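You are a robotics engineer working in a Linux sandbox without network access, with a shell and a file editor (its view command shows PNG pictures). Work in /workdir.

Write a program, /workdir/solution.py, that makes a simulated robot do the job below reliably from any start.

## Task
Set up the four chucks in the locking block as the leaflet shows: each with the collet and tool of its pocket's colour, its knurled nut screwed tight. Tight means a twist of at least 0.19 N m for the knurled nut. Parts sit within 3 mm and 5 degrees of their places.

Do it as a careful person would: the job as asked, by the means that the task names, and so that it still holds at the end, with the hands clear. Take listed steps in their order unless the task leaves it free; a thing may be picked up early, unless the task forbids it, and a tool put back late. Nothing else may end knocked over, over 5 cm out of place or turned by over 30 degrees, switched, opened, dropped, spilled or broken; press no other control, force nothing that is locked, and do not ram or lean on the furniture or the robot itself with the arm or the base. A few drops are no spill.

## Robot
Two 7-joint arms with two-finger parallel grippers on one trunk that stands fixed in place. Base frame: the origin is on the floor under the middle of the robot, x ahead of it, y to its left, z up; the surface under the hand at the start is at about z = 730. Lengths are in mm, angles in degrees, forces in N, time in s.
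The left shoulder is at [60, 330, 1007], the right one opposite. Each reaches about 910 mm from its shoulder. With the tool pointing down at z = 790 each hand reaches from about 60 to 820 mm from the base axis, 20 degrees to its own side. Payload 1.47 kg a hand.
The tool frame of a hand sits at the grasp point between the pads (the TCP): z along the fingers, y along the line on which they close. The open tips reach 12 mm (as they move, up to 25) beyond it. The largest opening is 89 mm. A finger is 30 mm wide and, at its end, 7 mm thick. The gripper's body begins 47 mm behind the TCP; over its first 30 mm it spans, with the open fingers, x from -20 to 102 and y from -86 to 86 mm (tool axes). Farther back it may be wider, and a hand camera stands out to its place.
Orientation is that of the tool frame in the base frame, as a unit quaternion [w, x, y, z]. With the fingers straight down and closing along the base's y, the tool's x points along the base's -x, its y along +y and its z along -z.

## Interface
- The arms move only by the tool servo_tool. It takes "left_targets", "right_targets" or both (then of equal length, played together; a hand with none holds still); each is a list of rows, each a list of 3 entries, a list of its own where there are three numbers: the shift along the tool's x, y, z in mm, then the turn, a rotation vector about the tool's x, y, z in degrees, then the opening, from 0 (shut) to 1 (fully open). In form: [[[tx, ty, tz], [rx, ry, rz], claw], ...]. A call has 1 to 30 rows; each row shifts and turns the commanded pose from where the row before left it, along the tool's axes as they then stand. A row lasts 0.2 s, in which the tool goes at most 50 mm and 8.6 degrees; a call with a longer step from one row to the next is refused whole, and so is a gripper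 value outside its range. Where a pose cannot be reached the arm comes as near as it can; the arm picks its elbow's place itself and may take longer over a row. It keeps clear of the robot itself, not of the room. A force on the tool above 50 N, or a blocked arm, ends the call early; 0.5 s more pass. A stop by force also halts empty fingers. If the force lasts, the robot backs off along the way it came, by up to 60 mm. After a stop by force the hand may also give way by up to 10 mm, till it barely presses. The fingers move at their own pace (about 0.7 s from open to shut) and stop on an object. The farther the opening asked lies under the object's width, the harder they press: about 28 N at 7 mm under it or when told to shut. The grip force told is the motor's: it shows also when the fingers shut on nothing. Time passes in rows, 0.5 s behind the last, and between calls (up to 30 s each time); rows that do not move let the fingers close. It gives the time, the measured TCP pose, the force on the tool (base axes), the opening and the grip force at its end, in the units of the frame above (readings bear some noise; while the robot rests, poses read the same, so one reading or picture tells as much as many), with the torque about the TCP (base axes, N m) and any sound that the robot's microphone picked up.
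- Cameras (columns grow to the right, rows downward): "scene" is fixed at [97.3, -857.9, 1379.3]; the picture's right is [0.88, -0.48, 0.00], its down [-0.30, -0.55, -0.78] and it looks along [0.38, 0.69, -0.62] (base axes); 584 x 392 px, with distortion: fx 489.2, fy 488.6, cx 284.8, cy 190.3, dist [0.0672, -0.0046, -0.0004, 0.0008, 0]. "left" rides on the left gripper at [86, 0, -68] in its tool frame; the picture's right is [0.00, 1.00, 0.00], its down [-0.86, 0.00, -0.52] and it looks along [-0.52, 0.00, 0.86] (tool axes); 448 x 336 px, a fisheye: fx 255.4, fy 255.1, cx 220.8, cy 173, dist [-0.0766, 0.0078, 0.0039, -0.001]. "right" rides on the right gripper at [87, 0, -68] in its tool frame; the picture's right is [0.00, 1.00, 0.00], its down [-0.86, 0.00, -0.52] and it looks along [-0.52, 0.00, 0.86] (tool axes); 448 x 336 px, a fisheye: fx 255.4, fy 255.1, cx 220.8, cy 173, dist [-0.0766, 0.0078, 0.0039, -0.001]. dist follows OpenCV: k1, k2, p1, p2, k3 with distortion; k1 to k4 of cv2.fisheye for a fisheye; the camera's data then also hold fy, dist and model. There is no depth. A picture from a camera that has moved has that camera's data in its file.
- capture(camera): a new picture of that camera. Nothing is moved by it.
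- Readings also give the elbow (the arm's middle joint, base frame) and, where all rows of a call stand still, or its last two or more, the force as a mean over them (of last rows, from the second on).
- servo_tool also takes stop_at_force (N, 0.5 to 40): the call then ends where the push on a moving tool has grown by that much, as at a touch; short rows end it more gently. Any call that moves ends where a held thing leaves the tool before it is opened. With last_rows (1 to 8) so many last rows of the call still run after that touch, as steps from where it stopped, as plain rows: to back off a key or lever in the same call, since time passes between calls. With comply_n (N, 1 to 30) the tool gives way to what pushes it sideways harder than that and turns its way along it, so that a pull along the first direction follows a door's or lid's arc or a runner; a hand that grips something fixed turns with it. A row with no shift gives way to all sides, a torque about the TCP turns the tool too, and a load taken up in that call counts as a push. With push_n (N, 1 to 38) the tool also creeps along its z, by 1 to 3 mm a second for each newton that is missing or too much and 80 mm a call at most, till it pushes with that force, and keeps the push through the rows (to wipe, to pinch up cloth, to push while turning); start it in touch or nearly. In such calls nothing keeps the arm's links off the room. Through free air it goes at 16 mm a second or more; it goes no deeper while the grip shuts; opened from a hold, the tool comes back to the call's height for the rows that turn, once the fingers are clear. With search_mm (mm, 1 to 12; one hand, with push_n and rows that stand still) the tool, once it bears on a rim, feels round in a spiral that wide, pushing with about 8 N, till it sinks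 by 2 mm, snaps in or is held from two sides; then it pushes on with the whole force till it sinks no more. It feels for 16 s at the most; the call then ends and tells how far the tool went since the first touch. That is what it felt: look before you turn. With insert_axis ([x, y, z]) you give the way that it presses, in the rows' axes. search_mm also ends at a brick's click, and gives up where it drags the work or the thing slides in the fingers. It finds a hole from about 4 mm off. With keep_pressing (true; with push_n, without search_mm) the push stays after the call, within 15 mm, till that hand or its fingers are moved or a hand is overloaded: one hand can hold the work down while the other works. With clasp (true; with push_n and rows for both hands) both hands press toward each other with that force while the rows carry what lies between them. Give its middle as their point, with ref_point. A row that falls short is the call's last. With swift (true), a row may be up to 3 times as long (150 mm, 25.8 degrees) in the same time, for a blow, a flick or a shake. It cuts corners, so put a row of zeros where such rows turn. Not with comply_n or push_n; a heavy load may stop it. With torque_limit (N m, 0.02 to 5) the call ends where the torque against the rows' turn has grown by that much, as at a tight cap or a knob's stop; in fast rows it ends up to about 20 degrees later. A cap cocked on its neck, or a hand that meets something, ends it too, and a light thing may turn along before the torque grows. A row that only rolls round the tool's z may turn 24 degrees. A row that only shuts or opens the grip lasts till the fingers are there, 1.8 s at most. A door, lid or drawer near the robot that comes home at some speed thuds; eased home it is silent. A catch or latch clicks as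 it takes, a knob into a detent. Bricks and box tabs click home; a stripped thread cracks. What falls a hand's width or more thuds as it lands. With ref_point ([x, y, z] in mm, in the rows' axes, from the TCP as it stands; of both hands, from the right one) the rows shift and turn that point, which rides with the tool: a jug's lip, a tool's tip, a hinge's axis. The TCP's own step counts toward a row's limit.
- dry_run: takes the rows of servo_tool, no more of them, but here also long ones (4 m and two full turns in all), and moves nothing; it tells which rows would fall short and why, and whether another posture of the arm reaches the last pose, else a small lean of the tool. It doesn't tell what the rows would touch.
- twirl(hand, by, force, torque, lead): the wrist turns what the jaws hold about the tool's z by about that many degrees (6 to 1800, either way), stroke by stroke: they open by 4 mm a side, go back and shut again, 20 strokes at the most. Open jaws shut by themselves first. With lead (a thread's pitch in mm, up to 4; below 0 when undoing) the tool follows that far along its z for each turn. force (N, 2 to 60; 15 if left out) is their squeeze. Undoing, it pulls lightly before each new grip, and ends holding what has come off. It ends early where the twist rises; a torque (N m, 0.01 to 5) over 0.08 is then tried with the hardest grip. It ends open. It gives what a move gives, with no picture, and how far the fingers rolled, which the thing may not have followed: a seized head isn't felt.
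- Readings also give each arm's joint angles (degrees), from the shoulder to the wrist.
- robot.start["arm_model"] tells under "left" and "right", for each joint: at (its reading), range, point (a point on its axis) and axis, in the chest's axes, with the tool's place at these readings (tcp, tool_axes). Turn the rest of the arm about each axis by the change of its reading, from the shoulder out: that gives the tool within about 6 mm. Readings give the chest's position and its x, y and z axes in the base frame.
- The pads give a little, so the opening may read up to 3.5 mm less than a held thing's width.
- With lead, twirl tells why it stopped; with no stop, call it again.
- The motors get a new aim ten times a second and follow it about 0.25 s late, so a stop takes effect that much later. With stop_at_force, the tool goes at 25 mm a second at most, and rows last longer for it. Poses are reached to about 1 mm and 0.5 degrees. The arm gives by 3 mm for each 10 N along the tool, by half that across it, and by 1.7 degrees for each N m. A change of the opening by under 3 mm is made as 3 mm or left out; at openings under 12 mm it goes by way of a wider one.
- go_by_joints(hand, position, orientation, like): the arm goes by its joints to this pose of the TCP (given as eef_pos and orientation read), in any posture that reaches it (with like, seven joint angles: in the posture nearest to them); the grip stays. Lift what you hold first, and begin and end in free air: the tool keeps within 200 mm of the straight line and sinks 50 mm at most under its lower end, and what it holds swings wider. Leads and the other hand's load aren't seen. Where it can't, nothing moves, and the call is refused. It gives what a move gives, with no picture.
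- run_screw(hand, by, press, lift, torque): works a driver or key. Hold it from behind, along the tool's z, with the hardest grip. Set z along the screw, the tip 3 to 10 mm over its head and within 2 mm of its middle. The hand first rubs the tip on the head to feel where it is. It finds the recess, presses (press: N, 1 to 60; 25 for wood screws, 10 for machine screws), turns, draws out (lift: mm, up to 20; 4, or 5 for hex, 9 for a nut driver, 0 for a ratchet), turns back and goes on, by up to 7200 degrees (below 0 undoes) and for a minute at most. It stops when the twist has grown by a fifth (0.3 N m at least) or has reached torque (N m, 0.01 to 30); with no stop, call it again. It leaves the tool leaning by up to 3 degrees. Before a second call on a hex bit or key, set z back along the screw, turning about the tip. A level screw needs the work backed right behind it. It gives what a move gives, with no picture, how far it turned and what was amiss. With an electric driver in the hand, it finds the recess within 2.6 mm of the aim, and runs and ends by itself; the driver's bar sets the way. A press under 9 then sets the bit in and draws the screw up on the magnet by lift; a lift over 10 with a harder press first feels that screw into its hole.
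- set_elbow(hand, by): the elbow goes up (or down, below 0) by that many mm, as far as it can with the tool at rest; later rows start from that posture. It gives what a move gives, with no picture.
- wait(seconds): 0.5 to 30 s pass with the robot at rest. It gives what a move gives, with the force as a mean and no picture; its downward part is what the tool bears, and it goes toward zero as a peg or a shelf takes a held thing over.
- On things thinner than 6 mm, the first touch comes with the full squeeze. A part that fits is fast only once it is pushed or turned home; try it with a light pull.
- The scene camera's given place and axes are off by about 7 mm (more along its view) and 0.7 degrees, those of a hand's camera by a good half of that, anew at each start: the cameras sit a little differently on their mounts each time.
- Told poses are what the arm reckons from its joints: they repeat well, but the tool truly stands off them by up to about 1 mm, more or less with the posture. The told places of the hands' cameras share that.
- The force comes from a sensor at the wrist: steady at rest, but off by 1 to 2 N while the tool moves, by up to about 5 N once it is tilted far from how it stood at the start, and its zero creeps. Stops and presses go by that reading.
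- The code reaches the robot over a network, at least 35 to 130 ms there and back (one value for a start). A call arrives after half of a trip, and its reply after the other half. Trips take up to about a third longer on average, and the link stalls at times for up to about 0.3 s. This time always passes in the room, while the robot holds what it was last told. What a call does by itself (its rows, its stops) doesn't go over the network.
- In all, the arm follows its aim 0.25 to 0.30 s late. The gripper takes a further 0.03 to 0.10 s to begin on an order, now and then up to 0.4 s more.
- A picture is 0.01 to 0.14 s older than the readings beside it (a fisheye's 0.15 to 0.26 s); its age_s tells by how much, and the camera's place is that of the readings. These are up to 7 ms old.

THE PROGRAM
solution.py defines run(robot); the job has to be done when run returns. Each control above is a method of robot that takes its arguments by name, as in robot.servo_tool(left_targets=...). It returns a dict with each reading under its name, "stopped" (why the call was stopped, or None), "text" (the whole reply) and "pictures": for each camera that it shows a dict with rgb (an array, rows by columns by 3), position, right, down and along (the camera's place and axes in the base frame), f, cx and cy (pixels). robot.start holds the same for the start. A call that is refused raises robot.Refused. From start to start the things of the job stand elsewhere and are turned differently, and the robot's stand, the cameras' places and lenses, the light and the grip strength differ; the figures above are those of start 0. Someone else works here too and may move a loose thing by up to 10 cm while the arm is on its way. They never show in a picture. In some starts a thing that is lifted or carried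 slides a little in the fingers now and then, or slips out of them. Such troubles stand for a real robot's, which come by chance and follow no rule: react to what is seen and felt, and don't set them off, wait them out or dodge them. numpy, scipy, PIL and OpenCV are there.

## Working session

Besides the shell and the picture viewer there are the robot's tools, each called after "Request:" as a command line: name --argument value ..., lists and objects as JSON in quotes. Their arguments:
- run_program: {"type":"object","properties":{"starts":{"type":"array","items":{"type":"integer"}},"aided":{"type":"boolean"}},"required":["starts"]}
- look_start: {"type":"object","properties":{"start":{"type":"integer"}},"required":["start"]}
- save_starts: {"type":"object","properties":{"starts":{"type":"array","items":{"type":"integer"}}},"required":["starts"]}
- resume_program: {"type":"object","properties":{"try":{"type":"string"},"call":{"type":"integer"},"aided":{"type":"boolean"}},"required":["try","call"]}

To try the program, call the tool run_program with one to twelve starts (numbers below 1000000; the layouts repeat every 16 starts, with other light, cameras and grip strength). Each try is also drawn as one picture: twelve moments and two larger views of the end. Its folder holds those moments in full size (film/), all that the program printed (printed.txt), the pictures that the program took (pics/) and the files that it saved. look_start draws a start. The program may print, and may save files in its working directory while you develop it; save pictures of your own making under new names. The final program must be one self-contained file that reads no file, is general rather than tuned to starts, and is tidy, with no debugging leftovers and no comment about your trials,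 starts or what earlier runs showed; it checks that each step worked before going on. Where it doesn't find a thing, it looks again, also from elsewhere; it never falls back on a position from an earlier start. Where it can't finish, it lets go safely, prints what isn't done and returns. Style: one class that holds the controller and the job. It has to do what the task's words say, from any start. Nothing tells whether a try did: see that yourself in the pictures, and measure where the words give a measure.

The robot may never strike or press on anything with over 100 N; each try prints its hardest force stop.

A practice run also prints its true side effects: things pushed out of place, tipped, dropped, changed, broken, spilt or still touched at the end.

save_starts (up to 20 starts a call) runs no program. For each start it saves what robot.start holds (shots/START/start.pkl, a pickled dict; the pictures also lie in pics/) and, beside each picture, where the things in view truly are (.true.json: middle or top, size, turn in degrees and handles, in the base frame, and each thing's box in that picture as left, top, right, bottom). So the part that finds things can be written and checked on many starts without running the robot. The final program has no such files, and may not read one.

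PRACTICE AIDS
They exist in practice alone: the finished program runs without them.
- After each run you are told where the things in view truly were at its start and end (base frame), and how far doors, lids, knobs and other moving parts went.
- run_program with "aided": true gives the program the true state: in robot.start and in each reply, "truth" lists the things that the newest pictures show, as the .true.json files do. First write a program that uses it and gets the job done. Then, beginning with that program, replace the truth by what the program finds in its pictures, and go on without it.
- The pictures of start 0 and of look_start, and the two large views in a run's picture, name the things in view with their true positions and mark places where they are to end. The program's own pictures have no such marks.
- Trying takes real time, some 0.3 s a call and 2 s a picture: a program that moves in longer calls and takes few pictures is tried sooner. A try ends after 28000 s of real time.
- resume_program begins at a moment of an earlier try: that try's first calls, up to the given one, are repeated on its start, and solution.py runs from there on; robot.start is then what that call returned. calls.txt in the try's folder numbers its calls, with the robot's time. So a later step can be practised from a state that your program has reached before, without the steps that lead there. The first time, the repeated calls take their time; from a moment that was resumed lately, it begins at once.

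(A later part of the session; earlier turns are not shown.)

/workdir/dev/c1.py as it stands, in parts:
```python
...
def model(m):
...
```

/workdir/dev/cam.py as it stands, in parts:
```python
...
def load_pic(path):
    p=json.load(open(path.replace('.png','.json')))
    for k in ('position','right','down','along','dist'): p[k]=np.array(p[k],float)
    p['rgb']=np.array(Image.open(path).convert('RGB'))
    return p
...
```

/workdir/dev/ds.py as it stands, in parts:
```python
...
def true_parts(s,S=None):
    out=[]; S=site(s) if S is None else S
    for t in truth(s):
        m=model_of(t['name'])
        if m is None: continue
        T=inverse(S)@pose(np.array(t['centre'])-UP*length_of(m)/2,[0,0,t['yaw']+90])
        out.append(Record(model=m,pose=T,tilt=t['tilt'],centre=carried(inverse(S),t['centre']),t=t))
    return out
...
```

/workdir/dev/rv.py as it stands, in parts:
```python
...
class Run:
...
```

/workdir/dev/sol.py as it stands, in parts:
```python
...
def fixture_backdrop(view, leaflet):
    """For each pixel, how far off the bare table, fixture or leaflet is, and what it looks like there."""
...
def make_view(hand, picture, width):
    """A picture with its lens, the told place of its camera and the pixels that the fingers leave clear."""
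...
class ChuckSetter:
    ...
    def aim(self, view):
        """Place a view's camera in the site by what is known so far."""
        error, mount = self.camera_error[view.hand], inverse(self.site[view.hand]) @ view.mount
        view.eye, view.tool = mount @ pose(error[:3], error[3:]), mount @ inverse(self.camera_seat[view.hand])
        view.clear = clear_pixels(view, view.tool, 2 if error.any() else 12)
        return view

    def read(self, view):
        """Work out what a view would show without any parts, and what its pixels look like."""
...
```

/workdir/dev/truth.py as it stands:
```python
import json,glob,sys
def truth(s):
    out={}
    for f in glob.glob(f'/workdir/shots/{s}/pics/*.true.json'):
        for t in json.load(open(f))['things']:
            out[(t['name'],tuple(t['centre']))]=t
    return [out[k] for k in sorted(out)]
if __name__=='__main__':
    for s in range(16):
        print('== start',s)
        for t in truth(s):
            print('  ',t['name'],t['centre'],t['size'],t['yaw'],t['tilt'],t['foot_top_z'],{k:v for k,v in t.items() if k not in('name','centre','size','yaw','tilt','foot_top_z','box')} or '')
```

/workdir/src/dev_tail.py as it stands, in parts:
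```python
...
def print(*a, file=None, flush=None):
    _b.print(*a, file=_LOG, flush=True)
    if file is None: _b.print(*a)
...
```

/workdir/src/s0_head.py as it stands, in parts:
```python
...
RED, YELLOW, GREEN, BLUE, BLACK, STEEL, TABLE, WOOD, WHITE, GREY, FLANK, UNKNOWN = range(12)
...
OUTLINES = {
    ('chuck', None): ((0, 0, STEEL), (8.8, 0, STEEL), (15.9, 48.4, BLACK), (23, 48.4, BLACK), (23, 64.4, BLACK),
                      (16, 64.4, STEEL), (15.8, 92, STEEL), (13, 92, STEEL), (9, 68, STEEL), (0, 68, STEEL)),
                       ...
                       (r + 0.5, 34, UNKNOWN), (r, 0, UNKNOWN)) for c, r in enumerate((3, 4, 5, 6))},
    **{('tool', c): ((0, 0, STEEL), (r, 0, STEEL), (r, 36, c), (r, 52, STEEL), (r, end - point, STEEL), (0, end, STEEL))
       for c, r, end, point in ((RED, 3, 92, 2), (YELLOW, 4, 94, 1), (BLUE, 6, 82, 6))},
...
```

```bash
cd /workdir/dev; export OMP_NUM_THREADS=1; python odd.py 017_start0 017_start1 017_start2 017_start3 | cut -c1-170 | head -150; cat shape.py
```

```text
===== 017_start0
#61 t111 found nut: [-169. -387. 21.] err [-0.2 9.7 11.1] tilt 25.8/0 0.55 180 1156
#112 t212 hold chuck: mv [0.3 0.3 0.2] rot [0. -0. 0.1] err [-1.6 0.7 -0.5] tilt 0.3/0 spin -0.3 0.68 0.51
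#127 t234 check chuck: mv [-0.3 -0.2 0.5] rot [0.1 1. 0. ] err [-1. 0.9 -0.9] tilt 1.0/0 spin -1.0 0.60 499 2041
#278 t437 hold green collet: mv [0.1 -0.1 0.1] rot [-0. 0. 0.] err [-2.2 0.9 0.1] tilt 0.2/0 0.36 0.23
#283 t443 hold green collet: mv [0.1 0.2 0.1] rot [0. 0. -0.] err [-0.9 0.6 -0.1] tilt 0.2/0 0.51 0.35
#312 t481 hold blue collet: mv [0.1 0.3 0.1] rot [0. 0. 0.] err [-1.9 0.8 -0.8] tilt 0.2/0 0.65 0.60
#470 t698 seen nut: [-159. -119. 10.] err [0.2 0.4 -0.2] tilt 5.1/0 0.45 953 1479
#476 t707 found nut: [-159. -119. 10.] err [-0. 0.4 -0.6] tilt 5.8/0 0.42 940 1443
#482 t721 track nut: mv [-1.4 -0.2 1. ] rot [0.1 1.5 -0. ] err [-1.9 1.6 -2.4] tilt 4.3/0 0.41 1237 1487
#486 t726 track nut: mv [-1.1 0.1 -0.4] rot [-0.5 4.4 0. ] err [-2.8 2.3 -2. ] tilt 0.4/0 0.47 1376 1534
#491 t732 hold nut: mv [0.4 0.3 0.8] rot [0.1 0.6 -0. ] err [-2.8 2.5 -2.3] tilt 0.6/0 0.46 0.23
#496 t738 hold nut: mv [-0. 0.1 -0. ] rot [0.1 0. 0. ] err [-2.3 2.8 -2.2] tilt 0.2/1 0.60 0.56
#522 t780 hold nut: mv [-0. -0.3 -0. ] rot [0. 0. 0.] err [0. 1.5 0.7] tilt 0.2/0 0.52 0.34
#527 t787 hold nut: mv [0. -0.1 0. ] rot [0. -0. 0.] err [-1.3 0. 1. ] tilt 0.2/0 0.40 0.25
#530 t795 down nut: (0, 0, 0) True 4.6
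#535 t801 down nut: (-1.5, 0, 0) True 0.7
#547 t816 seen nut: [102. -109. 10.] err [0.1 0.4 -0.5] tilt 4.8/0 0.47 1064 1477
#553 t828 found nut: [102. -109. 10.] err [0.1 0.3 -0.5] tilt 5.0/0 0.47 883 1430
#561 t840 track nut: mv [-1.1 0. -0. ] rot [0.1 -1.2 -0. ] err [-2. 1.8 -1.3] tilt 2.5/0 0.56 1341 1538
#571 t854 hold nut: mv [-0.1 -0.3 -0.1] rot [0. -0. 0.] err [-2.3 -0.9 -1.1] tilt 0.2/3 0.44 0.40
#577 t864 down nut: (0, 0, 0) False 2.9
#583 t871 down nut: (-1.5, 0, 0) False 1.0
#601 t895 found nut: [-168. -396. 10.] err [0.4 -0.2 -0.7] tilt 5.1/0 0.44 530 1427
#609 t906 track nut: mv [-1.1 -0.1 0.4] rot [-0. -1.5 -0. ] err [-0.9 -2.2 -1.8] tilt 2.6/0 0.50 1121 1526
#614 t912 hold nut: mv [-0.1 -0.3 -0.1] rot [0. 0. 0.] err [-0.6 -2.3 -1.3] tilt 2.6/1 0.49 0.47
#621 t926 down nut: (0, 0, 0) False 2.2
#625 t931 check nut: mv [0.2 0.5 2.8] rot [0.1 0.2 -0. ] err [-2.7 -1.2 -4.2] tilt 0.3/10 0.44 657 1234
#632 t938 seen nut: [3. 39. 104.] err [-0.4 0.2 -1.4] tilt 0.0/10 0.49 697 1279
#636 t943 track nut: mv [-2.1 0. -0. ] rot [0. -0. -0.] err [-2.2 -0.9 -1.4] tilt 0.0/10 0.43 829 1285
#642 t950 track nut: mv [-0.8 0.3 -0. ] rot [-0. 0. 0.] err [-2.8 -1.5 -1.3] tilt 0.0/10 0.37 984 1305
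#646 t956 hold nut: mv [-0.1 -0.3 -0.1] rot [-0. -0. -0.] err [-2.4 -1.4 -1.9] tilt 0.1/10 0.42 0.27
#651 t960 hold nut: mv [-0.1 -0. -0. ] rot [-0.1 -0. -0. ] err [-2.5 -1.6 -2. ] tilt 0.2/10 0.42 0.29
#659 t974 check nut: mv [0.1 0.4 2.3] rot [-0.1 0.3 -0. ] err [-3. -0.2 -3.7] tilt 0.3/10 0.43 562 1248
#666 t981 seen nut: [2. 38. 104.] err [-0.9 0.8 -1.4] tilt 0.0/10 0.48 757 1290
#670 t986 track nut: mv [-1.3 0.2 0. ] rot [-0. 0. -0.] err [-1.9 -0. -1.4] tilt 0.0/10 0.41 820 1292
#674 t991 track nut: mv [-1.1 0.2 -0. ] rot [0. -0. 0.] err [-2.7 -0.7 -1.4] tilt 0.0/10 0.36 924 1315
#679 t997 hold nut: mv [-0.1 -0.2 -0.1] rot [-0. -0. -0.] err [-2.5 -1.4 -1.5] tilt 0.4/10 0.44 0.26
#684 t1002 hold nut: mv [-0.1 -0.1 -0.1] rot [-0. -0. -0.] err [-2.3 -1. -1.8] tilt 0.2/10 0.43 0.28
#684 t1002 shift nut: [-0.1 -1.2 0. ]
#692 t1016 check nut: mv [0.3 0.2 3.2] rot [0. 0.2 0. ] err [-2.9 -1. -5.5] tilt 0.2/10 0.46 616 1248
#699 t1024 seen nut: [3. 39. 104.] err [-0.5 0.4 -2.3] tilt 0.0/10 0.49 713 1272
#703 t1029 track nut: mv [-2.2 0.3 0. ] rot [-0. -0. -0.] err [-2.3 -0.9 -2.3] tilt 0.0/10 0.45 839 1285
#707 t1033 track nut: mv [-0.5 0.3 -0. ] rot [0. 0. 0.] err [-2.6 -1.4 -2.3] tilt 0.0/10 0.37 964 1305
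#711 t1039 hold nut: mv [-0.1 -0.2 -0.1] rot [0. -0. -0.] err [-2.3 -1.5 -2.1] tilt 0.4/10 0.41 0.26
#716 t1043 hold nut: mv [-0.1 -0.1 -0. ] rot [-0.1 -0. 0. ] err [-2.7 -1.9 -1.6] tilt 0.3/10 0.40 0.27
#727 t1061 check nut: mv [0.1 0.4 2.3] rot [0.1 0.5 -0. ] err [-2. -0.2 -3.6] tilt 0.5/10 0.43 584 1248
#734 t1068 seen nut: [2. 38. 104.] err [0.2 0.5 -1.4] tilt 0.0/10 0.48 725 1285
#738 t1073 track nut: mv [-1.7 -0.1 0. ] rot [0. 0. -0.] err [-1.1 -0.6 -1.4] tilt 0.0/10 0.41 817 1292
#742 t1078 track nut: mv [-0.7 0. -0. ] rot [0. 0. 0.] err [-1.6 -1.2 -1.4] tilt 0.0/10 0.37 852 1297
#747 t1084 hold nut: mv [-0.1 -0.2 -0.1] rot [0. -0. 0.] err [-1.6 -2. -1.1] tilt 0.1/10 0.45 0.31
#752 t1089 hold nut: mv [-0.1 -0.1 -0.1] rot [0. -0. 0.] err [-1.4 -1.5 -1.6] tilt 0.2/10 0.44 0.33
#760 t1103 check nut: mv [0.2 0.9 2.2] rot [0.3 0.3 0. ] err [-2.5 -0.4 -3.6] tilt 0.4/10 0.38 624 1248
#767 t1111 seen nut: [3. 38. 104.] err [-0.2 0.7 -1.4] tilt 0.0/10 0.48 746 1288
#771 t1116 track nut: mv [-1.8 -0. -0. ] rot [0. -0. 0.] err [-1.8 -0.1 -1.3] tilt 0.0/10 0.39 871 1285
#775 t1120 track nut: mv [-1. 0.2 -0. ] rot [0. 0. 0.] err [-2.6 -0.8 -1.3] tilt 0.0/10 0.38 922 1307
#784 t1130 hold nut: mv [-0.1 -0.2 -0.1] rot [-0. -0. -0.] err [-2.6 -1. -1.2] tilt 0.2/10 0.43 0.27
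#789 t1134 hold nut: mv [-0.1 -0.1 -0. ] rot [-0. -0. 0.] err [-2.3 -0.8 -1.8] tilt 0.2/10 0.42 0.26
#805 t1226 twirl nut: None 1080.0 5.1
#808 t1229 check nut: mv [-0.1 -0.1 1.6] rot [-0. 0.9 0. ] err [-0.2 1.1 -0.9] tilt 0.9/0 0.42 624 1220
Trouble: there is no clear way for the right hand
#818 t1260 twirl nut: the twist at the wrist rose to the torque asked for 10.0 -0.5
#840 t1426 twirl nut: None 1000.0 3.4
#849 t1500 twirl nut: None 960.0 1.6
#859 t1537 twirl nut: the twist at the wrist rose to the torque asked for 84.0 0.0
#872 t1569 twirl nut: the twist at the wrist rose to the torque asked for 111.0 0.6
#875 t1572 check nut: mv [-0.1 -0. 1.9] rot [0.1 0.8 -0. ] err [-0.1 1.1 -1.2] tilt 0.8/0 0.40 557 1176
All four chucks are set up and their nuts are tight.
real 1099 s
===== 017_start1
#67 t115 found nut: [138. -285. 10.] err [0.2 -0.2 2.3] tilt 35.6/31 0.50 687 1311
#187 t303 found chuck: [242. 225. 36.] err [242.2 110.5 -16.7] tilt 155.5/0 spin 2.7 0.17 1916 2774
#187 t303 plan chuck: at [70.4 446.4 11.2] tilt 90 left cost 31 slant -30 open 52 -> [0. 37.5 6. ] True
#193 t313 track chuck: mv [0.8 -0.5 1.8] rot [0.2 4.7 0.1] err [0.8 -2.8 0.1] tilt 94.7/90 spin 86.9 0.48 2028 2942
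#202 t324 hold chuck: mv [-0. 0. -0.] rot [-0.1 0. 0.1] err [1. -7.5 17.2] tilt 89.9/59 spin -61.9 0.13 0.06
Trouble: there is no clear way for the left hand
#221 t360 plan chuck: at [-144.7 -33.9 40.3] tilt 90 right cost 38 slant 60 open 52 -> [0. 37.5 6. ] True
#225 t368 track chuck: mv [0.4 -0.8 -0.2] rot [0.1 -0.6 -0.2] err [2.9 -3. 19.9] tilt 90.8/74 spin -69.4 0.13 -605.91 2105
Trouble: the chuck is no longer where it was
#238 t386 plan chuck: at [-144.7 -33.9 40.3] tilt 90 right cost 39 slant -30 open 52 -> [0. 37.5 6. ] True
#242 t392 track chuck: mv [-0.3 0.2 -0.3] rot [2.4 1.8 -1.2] err [4. -3.1 20.2] tilt 92.0/74 spin -67.5 0.19 776 2942
Trouble: the chuck is no longer where it was
#256 t415 plan chuck: at [-144.7 -33.9 40.3] tilt 90 left cost 46 slant -60 open 52 -> [0. 37.5 6. ] True
#261 t429 track chuck: mv [0.5 -1.1 0.6] rot [-1.3 -2.5 1.3] err [3.7 -5.8 18.1] tilt 87.4/74 spin -68.1 0.19 706 2852
Trouble: the chuck is no longer where it was
#274 t451 plan chuck: at [-144.7 -33.9 40.3] tilt 90 right cost 48 slant 60 open 52 -> [0. 37.5 6. ] True
#278 t464 track chuck: mv [0.3 -0.3 -0.1] rot [-0.1 1.4 -0.5] err [3.4 -3.1 19.8] tilt 88.8/74 spin -67.9 0.16 -492.81 2105
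Trouble: the chuck is no longer where it was
#291 t487 plan chuck: at [-144.7 -33.9 40.3] tilt 90 right cost 50 slant 60 open 52 -> [0. 37.5 6. ] True
#295 t498 track chuck: mv [0.6 -0.9 -0.8] rot [-0.2 1.4 -0.6] err [2.9 -2.5 19.9] tilt 89.1/74 spin -67.2 0.13 -577.85 2115
Trouble: the chuck is no longer where it was
#308 t516 plan chuck: at [-144.7 -33.9 40.3] tilt 90 right cost 51 slant -30 open 52 -> [0. 37.5 6. ] True
#312 t526 track chuck: mv [-0.3 0.4 -0.1] rot [1.3 1.2 -1.5] err [3.6 -3.2 20. ] tilt 91.4/74 spin -67.9 0.18 766 2942
Trouble: the chuck is no longer where it was
#326 t548 plan chuck: at [-144.7 -33.9 40.3] tilt 90 left cost 58 slant -60 open 52 -> [0. 37.5 6. ] True
#330 t561 track chuck: mv [0.5 -2.2 1. ] rot [-0.3 -2.3 1.3] err [5. -5.9 18.1] tilt 87.7/74 spin -67.9 0.22 491 2852
#334 t567 track chuck: mv [0.2 -0.4 0.1] rot [-0.8 -4. 1.9] err [5.3 -6.1 17.4] tilt 83.3/74 spin -65.9 0.21 108 2852
Trouble: the chuck is no longer where it was
#348 t590 plan chuck: at [-142.5 -34.8 39.8] tilt 88 left cost 43 slant -60 open 52 -> [0. 37.5 11. ] False
#352 t604 track chuck: mv [-0. 0.5 0.5] rot [2.6 -0.3 -3.4] err [5. -6.1 17.6] tilt 86.3/74 spin -63.0 0.22 1377 2814
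#358 t611 track chuck: mv [0.2 -1. 0.8] rot [1.4 2. -2.5] err [6.5 -6.5 16.9] tilt 87.5/74 spin -60.6 0.20 873 2852
Trouble: the chuck is no longer where it was
#372 t634 plan chuck: at [-142.5 -35. 39.2] tilt 86 right cost 57 slant -30 open 52 -> [0. 37.5 6. ] True
#376 t645 track chuck: mv [-1. 2. -1.2] rot [0.1 1.9 -0.3] err [3.9 -3.1 19.2] tilt 88.2/74 spin -64.1 0.21 1040 2942
#380 t650 track chuck: mv [-0.2 0.2 0.1] rot [1.8 0.3 -0.8] err [4.1 -3.1 19. ] tilt 88.5/74 spin -62.3 0.19 320 2922
Trouble: the chuck is no longer where it was
#395 t674 plan chuck: at [-144.5 -33.6 39.4] tilt 88 right cost 46 slant 90 open 52 -> [-50. 245. 3.1] False
#399 t686 track chuck: mv [2.2 -0.7 0.9] rot [0.1 -1.3 -0.2] err [3.1 -1. 18.5] tilt 89.5/74 spin -64.7 0.17 -273.50 2746
Trouble: the chuck is no longer where it was
#412 t706 plan chuck: at [-144.5 -33.6 39.4] tilt 88 right cost 62 slant 45 open 52 -> [0. 37.5 6. ] True
#416 t717 track chuck: mv [-0. -0.3 -0.2] rot [0.6 -0.6 0.4] err [3.4 -3.1 19.3] tilt 88.6/74 spin -65.2 0.14 -671.18 1813
Trouble: the chuck is no longer where it was
#429 t735 plan chuck: at [-144.5 -33.6 39.4] tilt 88 left cost 49 slant -90 open 52 -> [0. 37.5 11. ] False
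#433 t749 track chuck: mv [0.1 0.2 -0.3] rot [0.6 -0.3 -3.7] err [3.4 -4.7 18. ] tilt 87.9/74 spin -60.2 0.18 513 2940
Trouble: the chuck is no longer where it was
#455 t776 hold green collet: mv [-0.1 -0.2 -0.1] rot [-0.1 -0. 0. ] err [0.2 -0.4 0.2] tilt 0.7/0 0.52 0.32
#489 t821 hold blue collet: mv [0.3 -0.1 -2. ] rot [-0.1 -0.1 -0.4] err [0.6 -0.7 2. ] tilt 0.3/0 0.55 0.28
#494 t828 hold blue collet: mv [0. -0. 0.] rot [0. 0. 0.] err [0.3 -1.3 2. ] tilt 0.3/0 0.56 0.54
#498 t835 down blue collet: (0, 0, 0) False 3.5
#502 t838 check blue collet: mv [0.5 -0.8 -2.1] rot [-0.1 0.5 -0. ] err [0.1 -1.3 1.5] tilt 0.5/0 0.54 339 447
#575 t932 check blue tool: mv [0.1 -0.3 -0.4] rot [-0.6 0.4 -0. ] err [1.4 -0.9 1.1] tilt 0.8/0 0.34 139 261
#638 t1013 down green tool: (0, 0, 0) True 33.7
#647 t1027 down green tool: (-1.5, 0, 0) True -0.1
#672 t1062 track nut: mv [-0.4 -0.2 0. ] rot [-0. -0. -0.] err [-0.1 0.1 0.5] tilt 0.0/0 0.31 1206 1384
#677 t1067 hold nut: mv [-0.1 0.5 -0. ] rot [-0. 0. -0.] err [-0.6 0.9 0.2] tilt 0.4/0 0.40 0.29
#682 t1075 hold nut: mv [-0.1 0.2 -0. ] rot [-0. 0. -0.] err [-0.3 0.3 1.1] tilt 0.3/0 0.42 0.30
#685 t1083 down nut: (0, 0, 0) True 4.8
#690 t1089 down nut: (-1.5, 0, 0) True -0.4
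#703 t1104 seen nut: [-5. -338. 11.] err [-0.5 1.1 1. ] tilt 5.0/0 0.42 933 1336
#717 t1122 track nut: mv [-0.2 -0.2 0. ] rot [0. -0. -0.] err [0.3 0.1 0.6] tilt 0.0/0 0.29 1064 1223
#721 t1127 hold nut: mv [-0.1 0.4 -0.1] rot [-0.1 0. -0. ] err [0.2 1.3 0.7] tilt 0.2/0 0.37 0.22
#726 t1135 hold nut: mv [-0.1 0.2 -0.1] rot [-0.1 0. -0. ] err [-0. 0.6 0.6] tilt 0.4/0 0.36 0.23
#730 t1144 down nut: (0, 0, 0) True 4.2
#737 t1152 down nut: (-1.5, 0, 0) True -0.1
#750 t1169 seen nut: [-156. -358. 10.] err [0.1 -0.3 -0.3] tilt 4.2/0 0.46 986 1460
#756 t1179 found nut: [-156. -358. 10.] err [0. -0.2 -0.5] tilt 4.5/0 0.44 980 1444
#760 t1186 track nut: mv [-1.6 -0.3 0.9] rot [0.1 3.3 -0. ] err [-1.7 -0.2 -1.3] tilt 1.3/0 0.42 1163 1514
#764 t1191 track nut: mv [-1. -0. -0.] rot [-0. 0. -0.] err [-2.7 -0.3 -1.3] tilt 1.3/0 0.41 1388 1538
#770 t1197 hold nut: mv [0. 0.4 0. ] rot [-0.1 0. 0. ] err [-2.3 0.3 -1.8] tilt 1.6/0 0.40 0.33
#775 t1206 hold nut: mv [0. 0.3 0. ] rot [-0. 0. -0.] err [-2.4 -0.8 -0.9] tilt 0.2/2 0.44 0.39
#782 t1217 down nut: (0, 0, 0) True 2.8
#787 t1223 down nut: (-1.5, 0, 0) True 2.6
#793 t1230 down nut: (1.5, 0, 0) True 2.6
#799 t1237 down nut: (0, 1.4, 0) True 1.8
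#803 t1243 check nut: mv [0.6 -0.4 5.1] rot [-0.1 -0.4 0. ] err [-2.3 -2.5 -6.4] tilt 0.4/14 0.34 490 1255
#811 t1256 seen nut: [3. 116. 104.] err [-0.7 -1. -2.3] tilt 13.2/14 0.51 715 1309
#824 t1341 twirl nut: None 1160.0 -0.9
#835 t1420 twirl nut: None 970.0 0.6
#846 t1503 twirl nut: None 1000.0 0.5
#857 t1549 twirl nut: the twist at the wrist rose to the torque asked for 369.0 0.5
from rv import *
import sol
def groups(runs,kind):
    out=[]
    for d in runs:
        R=Run(d); caps=sorted(R.pic)
        for i,r in enumerate(R.rec):
            if r['tag']=='seen' and r['model'][0]==kind and r['true'] and r['true']['tilt']==0 and r['true']['centre'][2]<800:
                c=r['pic'][0]; k=caps.index(c); V=[R.view(caps[k-1]),R.view(c)]
                for q in R.rec[i+1:i+5]:
                    if q['tag']=='track' and q['model']==r['model'] and q['pic'][1]==r['pic'][1]: V.append(R.view(q['pic'][0],q['width']))
                    if q['tag']=='hold': break
                p=set_down(part_of(r),UP)
                if kind=='chuck':
                    if p.pose[2,3]>1: continue
                    for v in V: stage(v,r['others'])
                    p=with_slots(p,V[:2])
                for v in V: stage(v,r['others'])
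                out.append([p,V])
    return out
def fit(G,models,rounds=4):
    for it in range(rounds):
        O=np.array(OUTLINES[models[0]],float); n=len(O); rows=[];res=[];cnt=np.zeros(n)
        for f in (rims_of,skin_of): f.cache_clear()
        for g,(p,V) in enumerate(G):
            p=G[g][0]=polish(p,V,(2,2,0,0,0,0),reaches=(2,1.5))[0]; O=np.array(OUTLINES[p.model],float)
            for v in V:
                C=contour_of(p,v)
                if not len(C): continue
                P,E,N=matched_edges(v,C,2.5 if it<2 else 1.5); m=edge_misses(v,P,E,N); L=carried(inverse(p.pose),P)
                rad=unit(L*(1,1,0))@p.pose[:3,:3].T; d=lambda e:(edge_misses(v,P+0.1*e,E,N)-m)/0.1
                dr,dz,dx,dy=d(rad),d(UP),d(np.eye(3)[0]),d(np.eye(3)[1]); r=np.hypot(L[:,0],L[:,1])
                for k in range(len(P)):
                    row=np.zeros(2*n+2*len(G)); dist=np.hypot(O[:,0]-r[k],O[:,1]-L[k,2]); j=dist.argmin()
                    if dist[j]<0.05: row[j]=dr[k]; row[n+j]=dz[k]; cnt[j]+=1
                    else:
                        for j in range(n-1):
                            if O[j+1,1]-O[j,1]>3:
                                t=(L[k,2]-O[j,1])/(O[j+1,1]-O[j,1])
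                                if 0<t<1 and abs(O[j,0]+t*(O[j+1,0]-O[j,0])-r[k])<0.05: row[j]=dr[k]*(1-t); row[j+1]=dr[k]*t; break
                        else: continue
                    row[2*n+2*g]=dx[k]; row[2*n+2*g+1]=dy[k]; rows.append(row); res.append(m[k])
        A=np.array(rows); b=np.array(res); x=np.zeros(A.shape[1])
        for _ in range(6):
            w=1/(1+((b+A@x)/0.5)**2); x=-np.linalg.solve(A.T*w@A+3*np.eye(len(x)),A.T*w@b)
        for m in models: OUTLINES[m]=tuple((round(r+x[j],2) if r>0 else 0,round(z+x[n+j],2),mat) for j,(r,z,mat) in enumerate(OUTLINES[m]))
        print(it,len(b),'good',np.exp(-(b+A@x)**2).mean().round(3),[(float(a),float(b)) for a,b,_ in OUTLINES[models[0]]]); 
    print(cnt)
if __name__=='__main__':
    runs=['017_start0','017_start1','017_start3']
    k=sys.argv[1]
    if k=='nut': OUTLINES['nut',None]=((15.5,0,BLACK),(19.5,0,BLACK),(20.8,1.5,BLACK),(20.8,17,BLACK),(18.3,22,BLACK),(10.3,22,BLACK),(10.3,16,BLACK),(15.5,12,BLACK),(15.5,0.01,BLACK))
    G=groups(runs+(['017_start2'] if k=='chuck' else []),k); print(len(G))
    fit(G,[m for m in OUTLINES if m[0]==k])
    for p,V in G: print([round(polish(p,[v],(0.01,)*6,reaches=(2,))[1],2) for v in V],end=' ')
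```

View /workdir/start0/pics/000_scene.png

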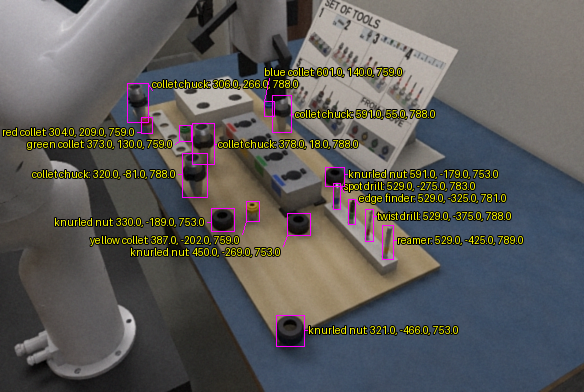

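```bash
cd /workdir/dev; export OMP_NUM_THREADS=1; (timeout 500 python shape.py nut > o0.txt 2>&1 &) ; timeout 500 python shape.py collet > o1.txt 2>&1; timeout 300 python shape.py chuck; sleep 5; cat o0.txt o1.txt
```

```text
12
0 7048 good 0.764 [(0.0, 0.0), (8.08, -0.85), (16.65, 48.25), (22.75, 49.0), (22.9, 64.16), (16.16, 64.95), (15.19, 92.71), (12.78, 92.72), (9.8, 68.06), (0.0, 68.0)]
1 6140 good 0.766 [(0.0, 0.0), (7.51, -1.89), (16.69, 48.15), (22.69, 48.89), (22.91, 64.1), (16.15, 64.96), (15.11, 92.81), (12.79, 92.74), (10.26, 69.09), (0.0, 68.0)]
2 6333 good 0.831 [(0.0, 0.0), (7.21, -2.56), (16.64, 48.1), (22.68, 48.85), (22.89, 64.2), (16.14, 64.94), (15.12, 92.89), (12.79, 92.73), (10.08, 69.87), (0.0, 68.0)]
3 6286 good 0.834 [(0.0, 0.0), (7.06, -2.93), (16.59, 47.96), (22.68, 48.84), (22.88, 64.24), (16.15, 64.96), (15.12, 92.9), (12.79, 92.74), (9.9, 70.24), (0.0, 68.0)]
[   0.   39.  167.  710.  892.  681. 1447. 1505.  149.    0.]
[np.float64(0.67), np.float64(0.7), np.float64(0.73), np.float64(0.68)] [np.float64(0.61), np.float64(0.7), np.float64(0.7), np.float64(0.68)] [np.float64(0.67), np.float64(0.68)] [np.float64(0.65), np.float64(0.72), np.float64(0.56), np.float64(0.63)] [np.float64(0.61), np.float64(0.63), np.float64(0.7), np.float64(0.65)] [np.float64(0.58), np.float64(0.5), np.float64(0.56), np.float64(0.68)] [np.float64(0.61), np.float64(0.52), np.float64(0.58), np.float64(0.64)] [np.float64(0.71), np.float64(0.69), np.float64(0.72), np.float64(0.69)] [np.float64(0.7), np.float64(0.64), np.float64(0.66), np.float64(0.66)] [np.float64(0.59), np.float64(0.63), np.float64(0.59), np.float64(0.63)] [np.float64(0.7), np.float64(0.58), np.float64(0.69), np.float64(0.67)] [np.float64(0.59), np.float64(0.67), np.float64(0.71), np.float64(0.64)] 8
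0 3561 good 0.775 [(16.63, 0.58), (19.5, 0.0), (20.68, 1.52), (21.02, 17.09), (18.21, 22.54), (10.27, 22.54), (11.14, 16.79), (15.5, 12.0), (16.63, 0.59)]
1 3639 good 0.775 [(16.8, 0.52), (19.5, 0.0), (20.63, 1.45), (21.02, 17.1), (18.21, 22.57), (10.26, 22.58), (11.76, 17.93), (15.5, 12.0), (16.8, 0.53)]
2 3521 good 0.825 [(16.8, 0.51), (19.5, 0.0), (20.63, 1.44), (21.0, 17.2), (18.17, 22.58), (10.26, 22.58), (11.95, 18.84), (15.5, 12.0), (16.79, 0.53)]
3 3547 good 0.829 [(16.81, 0.5), (19.5, 0.0), (20.63, 1.47), (21.0, 17.22), (18.16, 22.58), (10.26, 22.58), (11.98, 19.61), (15.5, 12.0), (16.79, 0.53)]
[ 134.    0.  501.  566. 1008.  777.  165.    0.  134.]
[np.float64(0.7), np.float64(0.74)] [np.float64(0.72), np.float64(0.62), np.float64(0.73), np.float64(0.62)] [np.float64(0.55), np.float64(0.73), np.float64(0.69), np.float64(0.63)] [np.float64(0.76), np.float64(0.27), np.float64(0.48), np.float64(0.44)] [np.float64(0.54), np.float64(0.66), np.float64(0.42), np.float64(0.43)] [np.float64(0.67), np.float64(0.77), np.float64(0.52), np.float64(0.47)] [np.float64(0.71), np.float64(0.74), np.float64(0.66), np.float64(0.6)] [np.float64(0.58), np.float64(0.71), np.float64(0.53), np.float64(0.5)] 9
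0 3476 good 0.743 [(2.9, -0.01), (8.97, -0.36), (12.3, 22.9), (12.5, 30.25), (9.17, 29.8), (9.9, 34.55), (3.26, 33.63), (3.0, 0.0)]
1 3332 good 0.733 [(3.01, 0.0), (8.88, -0.49), (12.22, 22.73), (12.49, 30.28), (8.21, 29.24), (9.89, 34.6), (3.25, 33.62), (3.02, 0.0)]
2 3106 good 0.81 [(2.98, 0.01), (8.97, -0.42), (12.25, 22.72), (12.49, 30.27), (7.66, 28.63), (9.86, 34.55), (3.24, 33.59), (3.04, 0.01)]
3 3070 good 0.815 [(3.13, 0.02), (9.01, -0.36), (12.26, 22.71), (12.49, 30.26), (7.4, 28.12), (9.86, 34.53), (3.24, 33.56), (3.07, 0.01)]
[  4. 188. 417. 757.  67. 704. 549.   5.]
[np.float64(0.7), np.float64(0.77)] [np.float64(0.69), np.float64(0.72), np.float64(0.67), np.float64(0.68)] [np.float64(0.65), np.float64(0.75), np.float64(0.61), np.float64(0.56)] [np.float64(0.57), np.float64(0.72), np.float64(0.75), np.float64(0.77)] [np.float64(0.64), np.float64(0.59), np.float64(0.65), np.float64(0.65)] [np.float64(0.59), np.float64(0.56), np.float64(0.73), np.float64(0.62)] [np.float64(0.56), np.float64(0.65), np.float64(0.77), np.float64(0.82)] [np.float64(0.59), np.float64(0.79)] [np.float64(0.75), np.float64(0.78), np.float64(0.72), np.float64(0.65)] 
```

```bash
cd /workdir/dev; export OMP_NUM_THREADS=1; cat > /tmp/w.py <<'E'
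from rv import *
for d in ('017_start1','017_start0'):
    R=Run(d); out={'left':[],'right':[]}
    for c in sorted(R.pic)[::2]:
        f=R.pic[c]; hand='left' if 'left' in os.path.basename(f) else 'right'
        v=R.J.aim(make_view(hand,load_pic(f),40)); dp,lk=fixture_backdrop(v,R.J.leaflet)
        b=v.rgb[(lk==WOOD)&(v.clear>0)]
        if len(b)>3000: out[hand].append((c,len(b)//1000,*np.median(b,0).astype(int), int(np.percentile(b[:,1],85))))
    for h in out: print(d,h,' '.join('%d:%dk(%d,%d,%d|%d)'%o for o in out[h][:26]))
E
PYTHONPATH=. python /tmp/w.py; grep -n "" /workdir/runs/017_start2/log.txt | cut -c1-200 | sed -n '17,45p'
```

```text
17:site {'left': array([487.4, -19.8, 740.9]), 'right': array([488.4, -20. , 741.8])} {'left': array([ 4.1, -4.1,  2.5,  0.1, -0.3,  0.3]), 'right': array([ 5. , -1.1, -6.1, -0.1, -0. ,  0.5])} leafle
18:== checkpoint chuck call 64 cpu 46
19:== checkpoint 0064 call 64 cpu 46
20:#71 t151 seen chuck: [118. 370.  46.] err [-1.  -0.9 -1. ] tilt 0.0/0 spin -8.3 0.58 1351 2078
21:#71 t151 plan chuck: at [118.1 370.4  46.1] tilt 0 left cost 3 slant 0 open 52 -> [  0.  112.5   6. ] True
22:#75 t158 track chuck: mv [-0.6 -0.2 -0. ] rot [0.  0.  0.3] err [-1.5 -0.7 -1. ] tilt 0.0/0 spin 0.4 0.62 1453 2306
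23:#78 t161 track chuck: mv [-0.   0.1 -0. ] rot [-0.  -0.   0.3] err [-1.6 -0.8 -1. ] tilt 0.0/0 spin 0.1 0.59 1597 2548
24:#79 t163 shut chuck: w 32.0 g 28
25:#82 t165 hold chuck: mv [-0.2  0.6 -0.1] rot [-0.4  0.   0.2] err [-1.7 -0.8 -1.4] tilt 0.5/0 spin -0.3 0.62 0.53
26:#87 t170 hold chuck: mv [-0.1  0.2 -0.1] rot [-0.  0. -0.] err [-1.5  1.1 -0.8] tilt 0.1/0 spin -0.3 0.64 0.55
27:#87 t170 shift chuck: [-0.4  0.1  0. ]
28:#91 t179 down chuck: (0, 0, 0) True 0.2
29:#95 t182 check chuck: mv [-0.2 -0.   0.2] rot [ 0.2  1.  -0.1] err [-1.1  0.8 -1.3] tilt 1.0/0 spin -0.2 0.59 571 2029
30:== checkpoint 0095 call 95 cpu 49
31:#104 t191 seen chuck: [ 92. 142.  46.] err [-1.5 -0.4 -0.9] tilt 0.0/0 spin 0.5 0.58 1131 2078
32:#104 t191 plan chuck: at [ 91.5 141.8  46.1] tilt 0 left cost 4 slant 0 open 52 -> [   0.  -112.5    6. ] True
33:#108 t197 track chuck: mv [-0. -0.  0.] rot [-0.  -0.   0.6] err [-1.5 -0.4 -1. ] tilt 0.0/0 spin -0.7 0.61 1235 2306
34:#111 t201 track chuck: mv [-0.3  0.1 -0.1] rot [-0.  -0.  -0.5] err [-1.7 -0.6 -0.9] tilt 0.0/0 spin -0.3 0.54 1499 2548
35:#112 t202 shut chuck: w 32.0 g 28
36:#115 t204 hold chuck: mv [-0.2  0.8 -0.2] rot [-0.5  0.   0.1] err [-1.7  0.2 -0.5] tilt 0.0/0 spin -0.5 0.68 0.59
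37:#120 t210 hold chuck: mv [-0.1  0.1 -0.1] rot [-0.1  0.   0.2] err [-1.7  0.8 -0.3] tilt 0.1/0 spin -0.5 0.68 0.63
38:#120 t210 shift chuck: [0.4 0.5 0. ]
39:#127 t221 down chuck: (0, 0, 0) False 0.5
40:#131 t225 check chuck: mv [-0.1 -0.7  0.5] rot [-0.3  0.9 -0. ] err [-1.5  1.  -1.5] tilt 0.9/0 spin -0.2 0.59 313 2041
41:== checkpoint 0131 call 131 cpu 52
42:#138 t234 seen chuck: [-117.  413.   34.] err [-0.8 -0.6 -0.9] tilt 0.0/0 spin 1.0 0.62 990 2306
43:#138 t234 plan chuck: at [-117.   412.7   34.2] tilt 0 left cost 6 slant 0 open 52 -> [  0.  -37.5   6. ] True
44:#142 t238 track chuck: mv [ 0.1 -0.1  0. ] rot [-0.   0.  -0.2] err [-0.9 -0.5 -0.9] tilt 0.0/0 spin -0.7 0.56 1119 2306
45:#145 t242 track chuck: mv [-0.3  0.2 -0.1] rot [-0.   0.  -0.1] err [-0.8 -0.8 -0.8] tilt 0.0/0 spin -0.5 0.49 969 2548Traceback (most recent call last):
  File "/tmp/w.py", line 1, in <module>
    from rv import *
  File "/workdir/dev/rv.py", line 2, in <module>
    from ds import *
  File "/workdir/dev/ds.py", line 4, in <module>
    from cam import load_pic
  File "/workdir/dev/cam.py", line 1, in <module>
    import numpy as np, cv2, pickle, json
ModuleNotFoundError: No module named 'cv2'
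```

```bash
cd /workdir/dev; export OMP_NUM_THREADS=1; echo $PYTHONPATH; cp /tmp/w.py w1.py; python w1.py
```

```text
017_start1 left 4:21k(156,139,109|160) 10:41k(146,129,98|142) 16:40k(133,117,89|135) 22:40k(138,122,93|142) 102:17k(128,112,87|128) 109:19k(130,115,89|130) 116:20k(140,123,95|138) 131:51k(136,119,90|143) 140:41k(146,130,99|139) 147:53k(135,119,91|131) 156:41k(129,114,87|133) 176:4k(93,82,62|118) 182:6k(146,129,97|139) 193:18k(108,94,72|118) 202:18k(126,111,84|141) 334:47k(140,123,94|139) 358:55k(132,116,90|130) 439:39k(130,115,89|133) 447:47k(124,109,83|122) 455:48k(139,122,94|137) 468:50k(130,115,87|135) 477:32k(132,116,89|130) 485:36k(127,112,85|124) 494:60k(139,122,93|144) 811:31k(157,139,106|151) 817:27k(142,126,97|141)
017_start1 right 36:42k(171,152,115|161) 42:36k(165,148,112|163) 48:50k(146,130,97|147) 54:50k(144,128,96|144) 60:55k(149,132,99|150) 73:57k(153,136,102|147) 80:53k(154,135,102|161) 90:59k(153,136,100|149) 215:45k(145,127,95|143) 221:44k(142,126,93|136) 229:58k(147,130,97|142) 235:47k(143,128,95|140) 242:36k(150,133,98|143) 250:48k(140,123,92|141) 256:44k(141,125,92|135) 265:58k(143,127,94|138) 271:47k(143,127,95|139) 278:45k(144,125,93|142) 285:47k(155,138,103|151) 291:44k(143,127,94|138) 299:58k(154,137,102|149) 305:47k(154,138,103|150) 312:36k(142,126,92|136) 320:48k(136,120,90|137) 326:44k(148,131,97|143) 342:46k(136,119,89|135)
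017_start0 left 4:20k(158,140,113|165) 10:40k(147,128,100|142) 16:39k(133,115,91|138) 22:40k(137,119,93|136) 96:35k(128,112,89|134) 103:37k(133,116,91|135) 112:39k(134,116,91|129) 127:50k(133,115,89|142) 134:20k(134,117,91|140) 169:47k(145,125,97|142) 176:50k(134,115,89|128) 183:53k(150,130,101|146) 195:44k(150,131,103|150) 202:27k(154,135,108|156) 267:35k(147,129,102|151) 274:46k(144,123,95|135) 283:49k(142,122,95|149) 298:31k(146,127,101|140) 305:37k(138,120,95|132) 312:38k(138,120,93|131) 327:57k(138,118,91|144) 486:88k(121,104,81|125) 496:52k(135,116,89|142)
017_start0 right 36:22k(175,156,126|171) 42:48k(149,131,105|153) 48:50k(143,126,100|146) 54:56k(140,122,97|135) 67:45k(169,149,120|167) 74:50k(147,128,101|149) 84:54k(158,139,111|156) 142:27k(138,121,96|139) 153:43k(130,114,92|150) 211:37k(126,110,87|123) 220:42k(146,128,102|159) 231:64k(135,119,93|128) 238:62k(150,131,102|140) 245:63k(152,132,103|142) 260:45k(156,137,108|164) 335:30k(148,131,104|141) 342:42k(158,140,111|150) 352:42k(152,134,107|156) 370:50k(151,133,106|149) 377:54k(143,125,99|140) 384:56k(148,130,104|150) 397:52k(147,129,103|142) 406:42k(146,129,102|139) 414:54k(156,137,110|150) 423:40k(147,130,103|155) 436:47k(156,138,109|151)
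```

```bash
cd /workdir/src; cp -r /workdir/src /workdir/src_v1; python - <<'E'
import re
def sub(f,a,b,n=1):
    s=open(f).read(); assert s.count(a)>=1,(f,a[:60]); open(f,'w').write(s.replace(a,b) if n==0 else s.replace(a,b,n))
def between(f,a,b,new):
    s=open(f).read(); i=s.index(a); j=s.index(b,i); open(f,'w').write(s[:i]+new+s[j:])
between('s0_head.py',"    ('chuck', None): (","    **{('tool', c)",'''    ('chuck', None): ((0, 0, STEEL), (8.5, 0, STEEL), (16.2, 48.4, BLACK), (22.8, 48.6, BLACK), (22.9, 64.2, BLACK),
                      (16.1, 64.7, STEEL), (15.2, 92.5, STEEL), (12.8, 92.5, UNKNOWN), (9.8, 69, UNKNOWN),
                      (0, 69, UNKNOWN)),
    ('nut', None): ((16.5, 0, BLACK), (19.5, 0, BLACK), (20.7, 1.5, BLACK), (21, 17.1, BLACK), (18.2, 22.4, BLACK),
                    (10.3, 22.4, BLACK), (11.8, 18.5, BLACK), (15.5, 12, BLACK), (16.5, 0, BLACK)),
    **{('collet', c): ((r, 0, STEEL), (9, 0, STEEL), (12.3, 22.8, c), (12.5, 30.2, c), (9.9, 30.2, c), (9.9, 34.4, c),
                       (r + 0.25, 33.8, UNKNOWN), (r, 0, UNKNOWN)) for c, r in enumerate((3, 4, 5, 6))},
''')
E
grep -n "48.4\|64.4" *.py | cut -c1-160; cd ../dev; export OMP_NUM_THREADS=1; python - <<'E'
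from ds import *
for s in range(16):
    print(s,[(t.model[0][:2]+str(t.model[1] if t.model[1] is not None else ''),tuple(t.centre.round().astype(int).tolist()),t.tilt) for t in true_parts(s) if t.tilt>0])
E
```

```text
s0_head.py:47:    ('chuck', None): ((0, 0, STEEL), (8.5, 0, STEEL), (16.2, 48.4, BLACK), (22.8, 48.6, BLACK), (22.9, 64.2, BLACK),
s3_fine.py:11:             for x, y, z in product((1, -1), (1, -1), (48.4, 64.4))]
s3_fine.py:13:              for x, y, z in product((1, -1), (1, -1), (48.4, 59.4))]
s6_job.py:82:            spots = [(x, y, STAND_TOP - 48.4, STAND_TOP) for x, y in STAND_HOLES]
0 []
1 [('ch', (72, 446, 9), 90), ('nu', (138, -285, 6), 31)]
2 [('ch', (-64, 450, 10), 74), ('nu', (-200, -45, 8), 26)]
3 [('ch', (21, 182, 43), 28), ('nu', (-202, -20, 6), 24)]
4 [('ch', (176, 387, 10), 80)]
5 []
6 [('nu', (-198, -394, 5), 22), ('nu', (137, -344, 7), 31)]
7 [('co0', (-212, 339, 0), 82)]
8 [('ch', (-75, 165, 22), 74), ('ch', (178, 488, 10), 74)]
9 [('nu', (-43, -408, 7), 31)]
10 []
11 [('ch', (-11, 421, 12), 93), ('nu', (-203, -366, 6), 24), ('co1', (-210, 131, -1), 82)]
12 [('nu', (-202, -249, 5), 24), ('nu', (15, -409, 6), 29), ('co0', (-215, 230, -3), 82)]
13 [('ch', (75, 473, 8), 75), ('nu', (-29, -410, 7), 28), ('co0', (-215, 325, -1), 82)]
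14 [('ch', (31, 182, 43), 24), ('nu', (-202, -190, 4), 24), ('nu', (-38, -411, 5), 26), ('nu', (112, -412, 4), 23)]
15 [('nu', (-203, 76, 4), 23), ('nu', (-184, -393, 6), 31), ('nu', (41, -416, 4), 22)]
```

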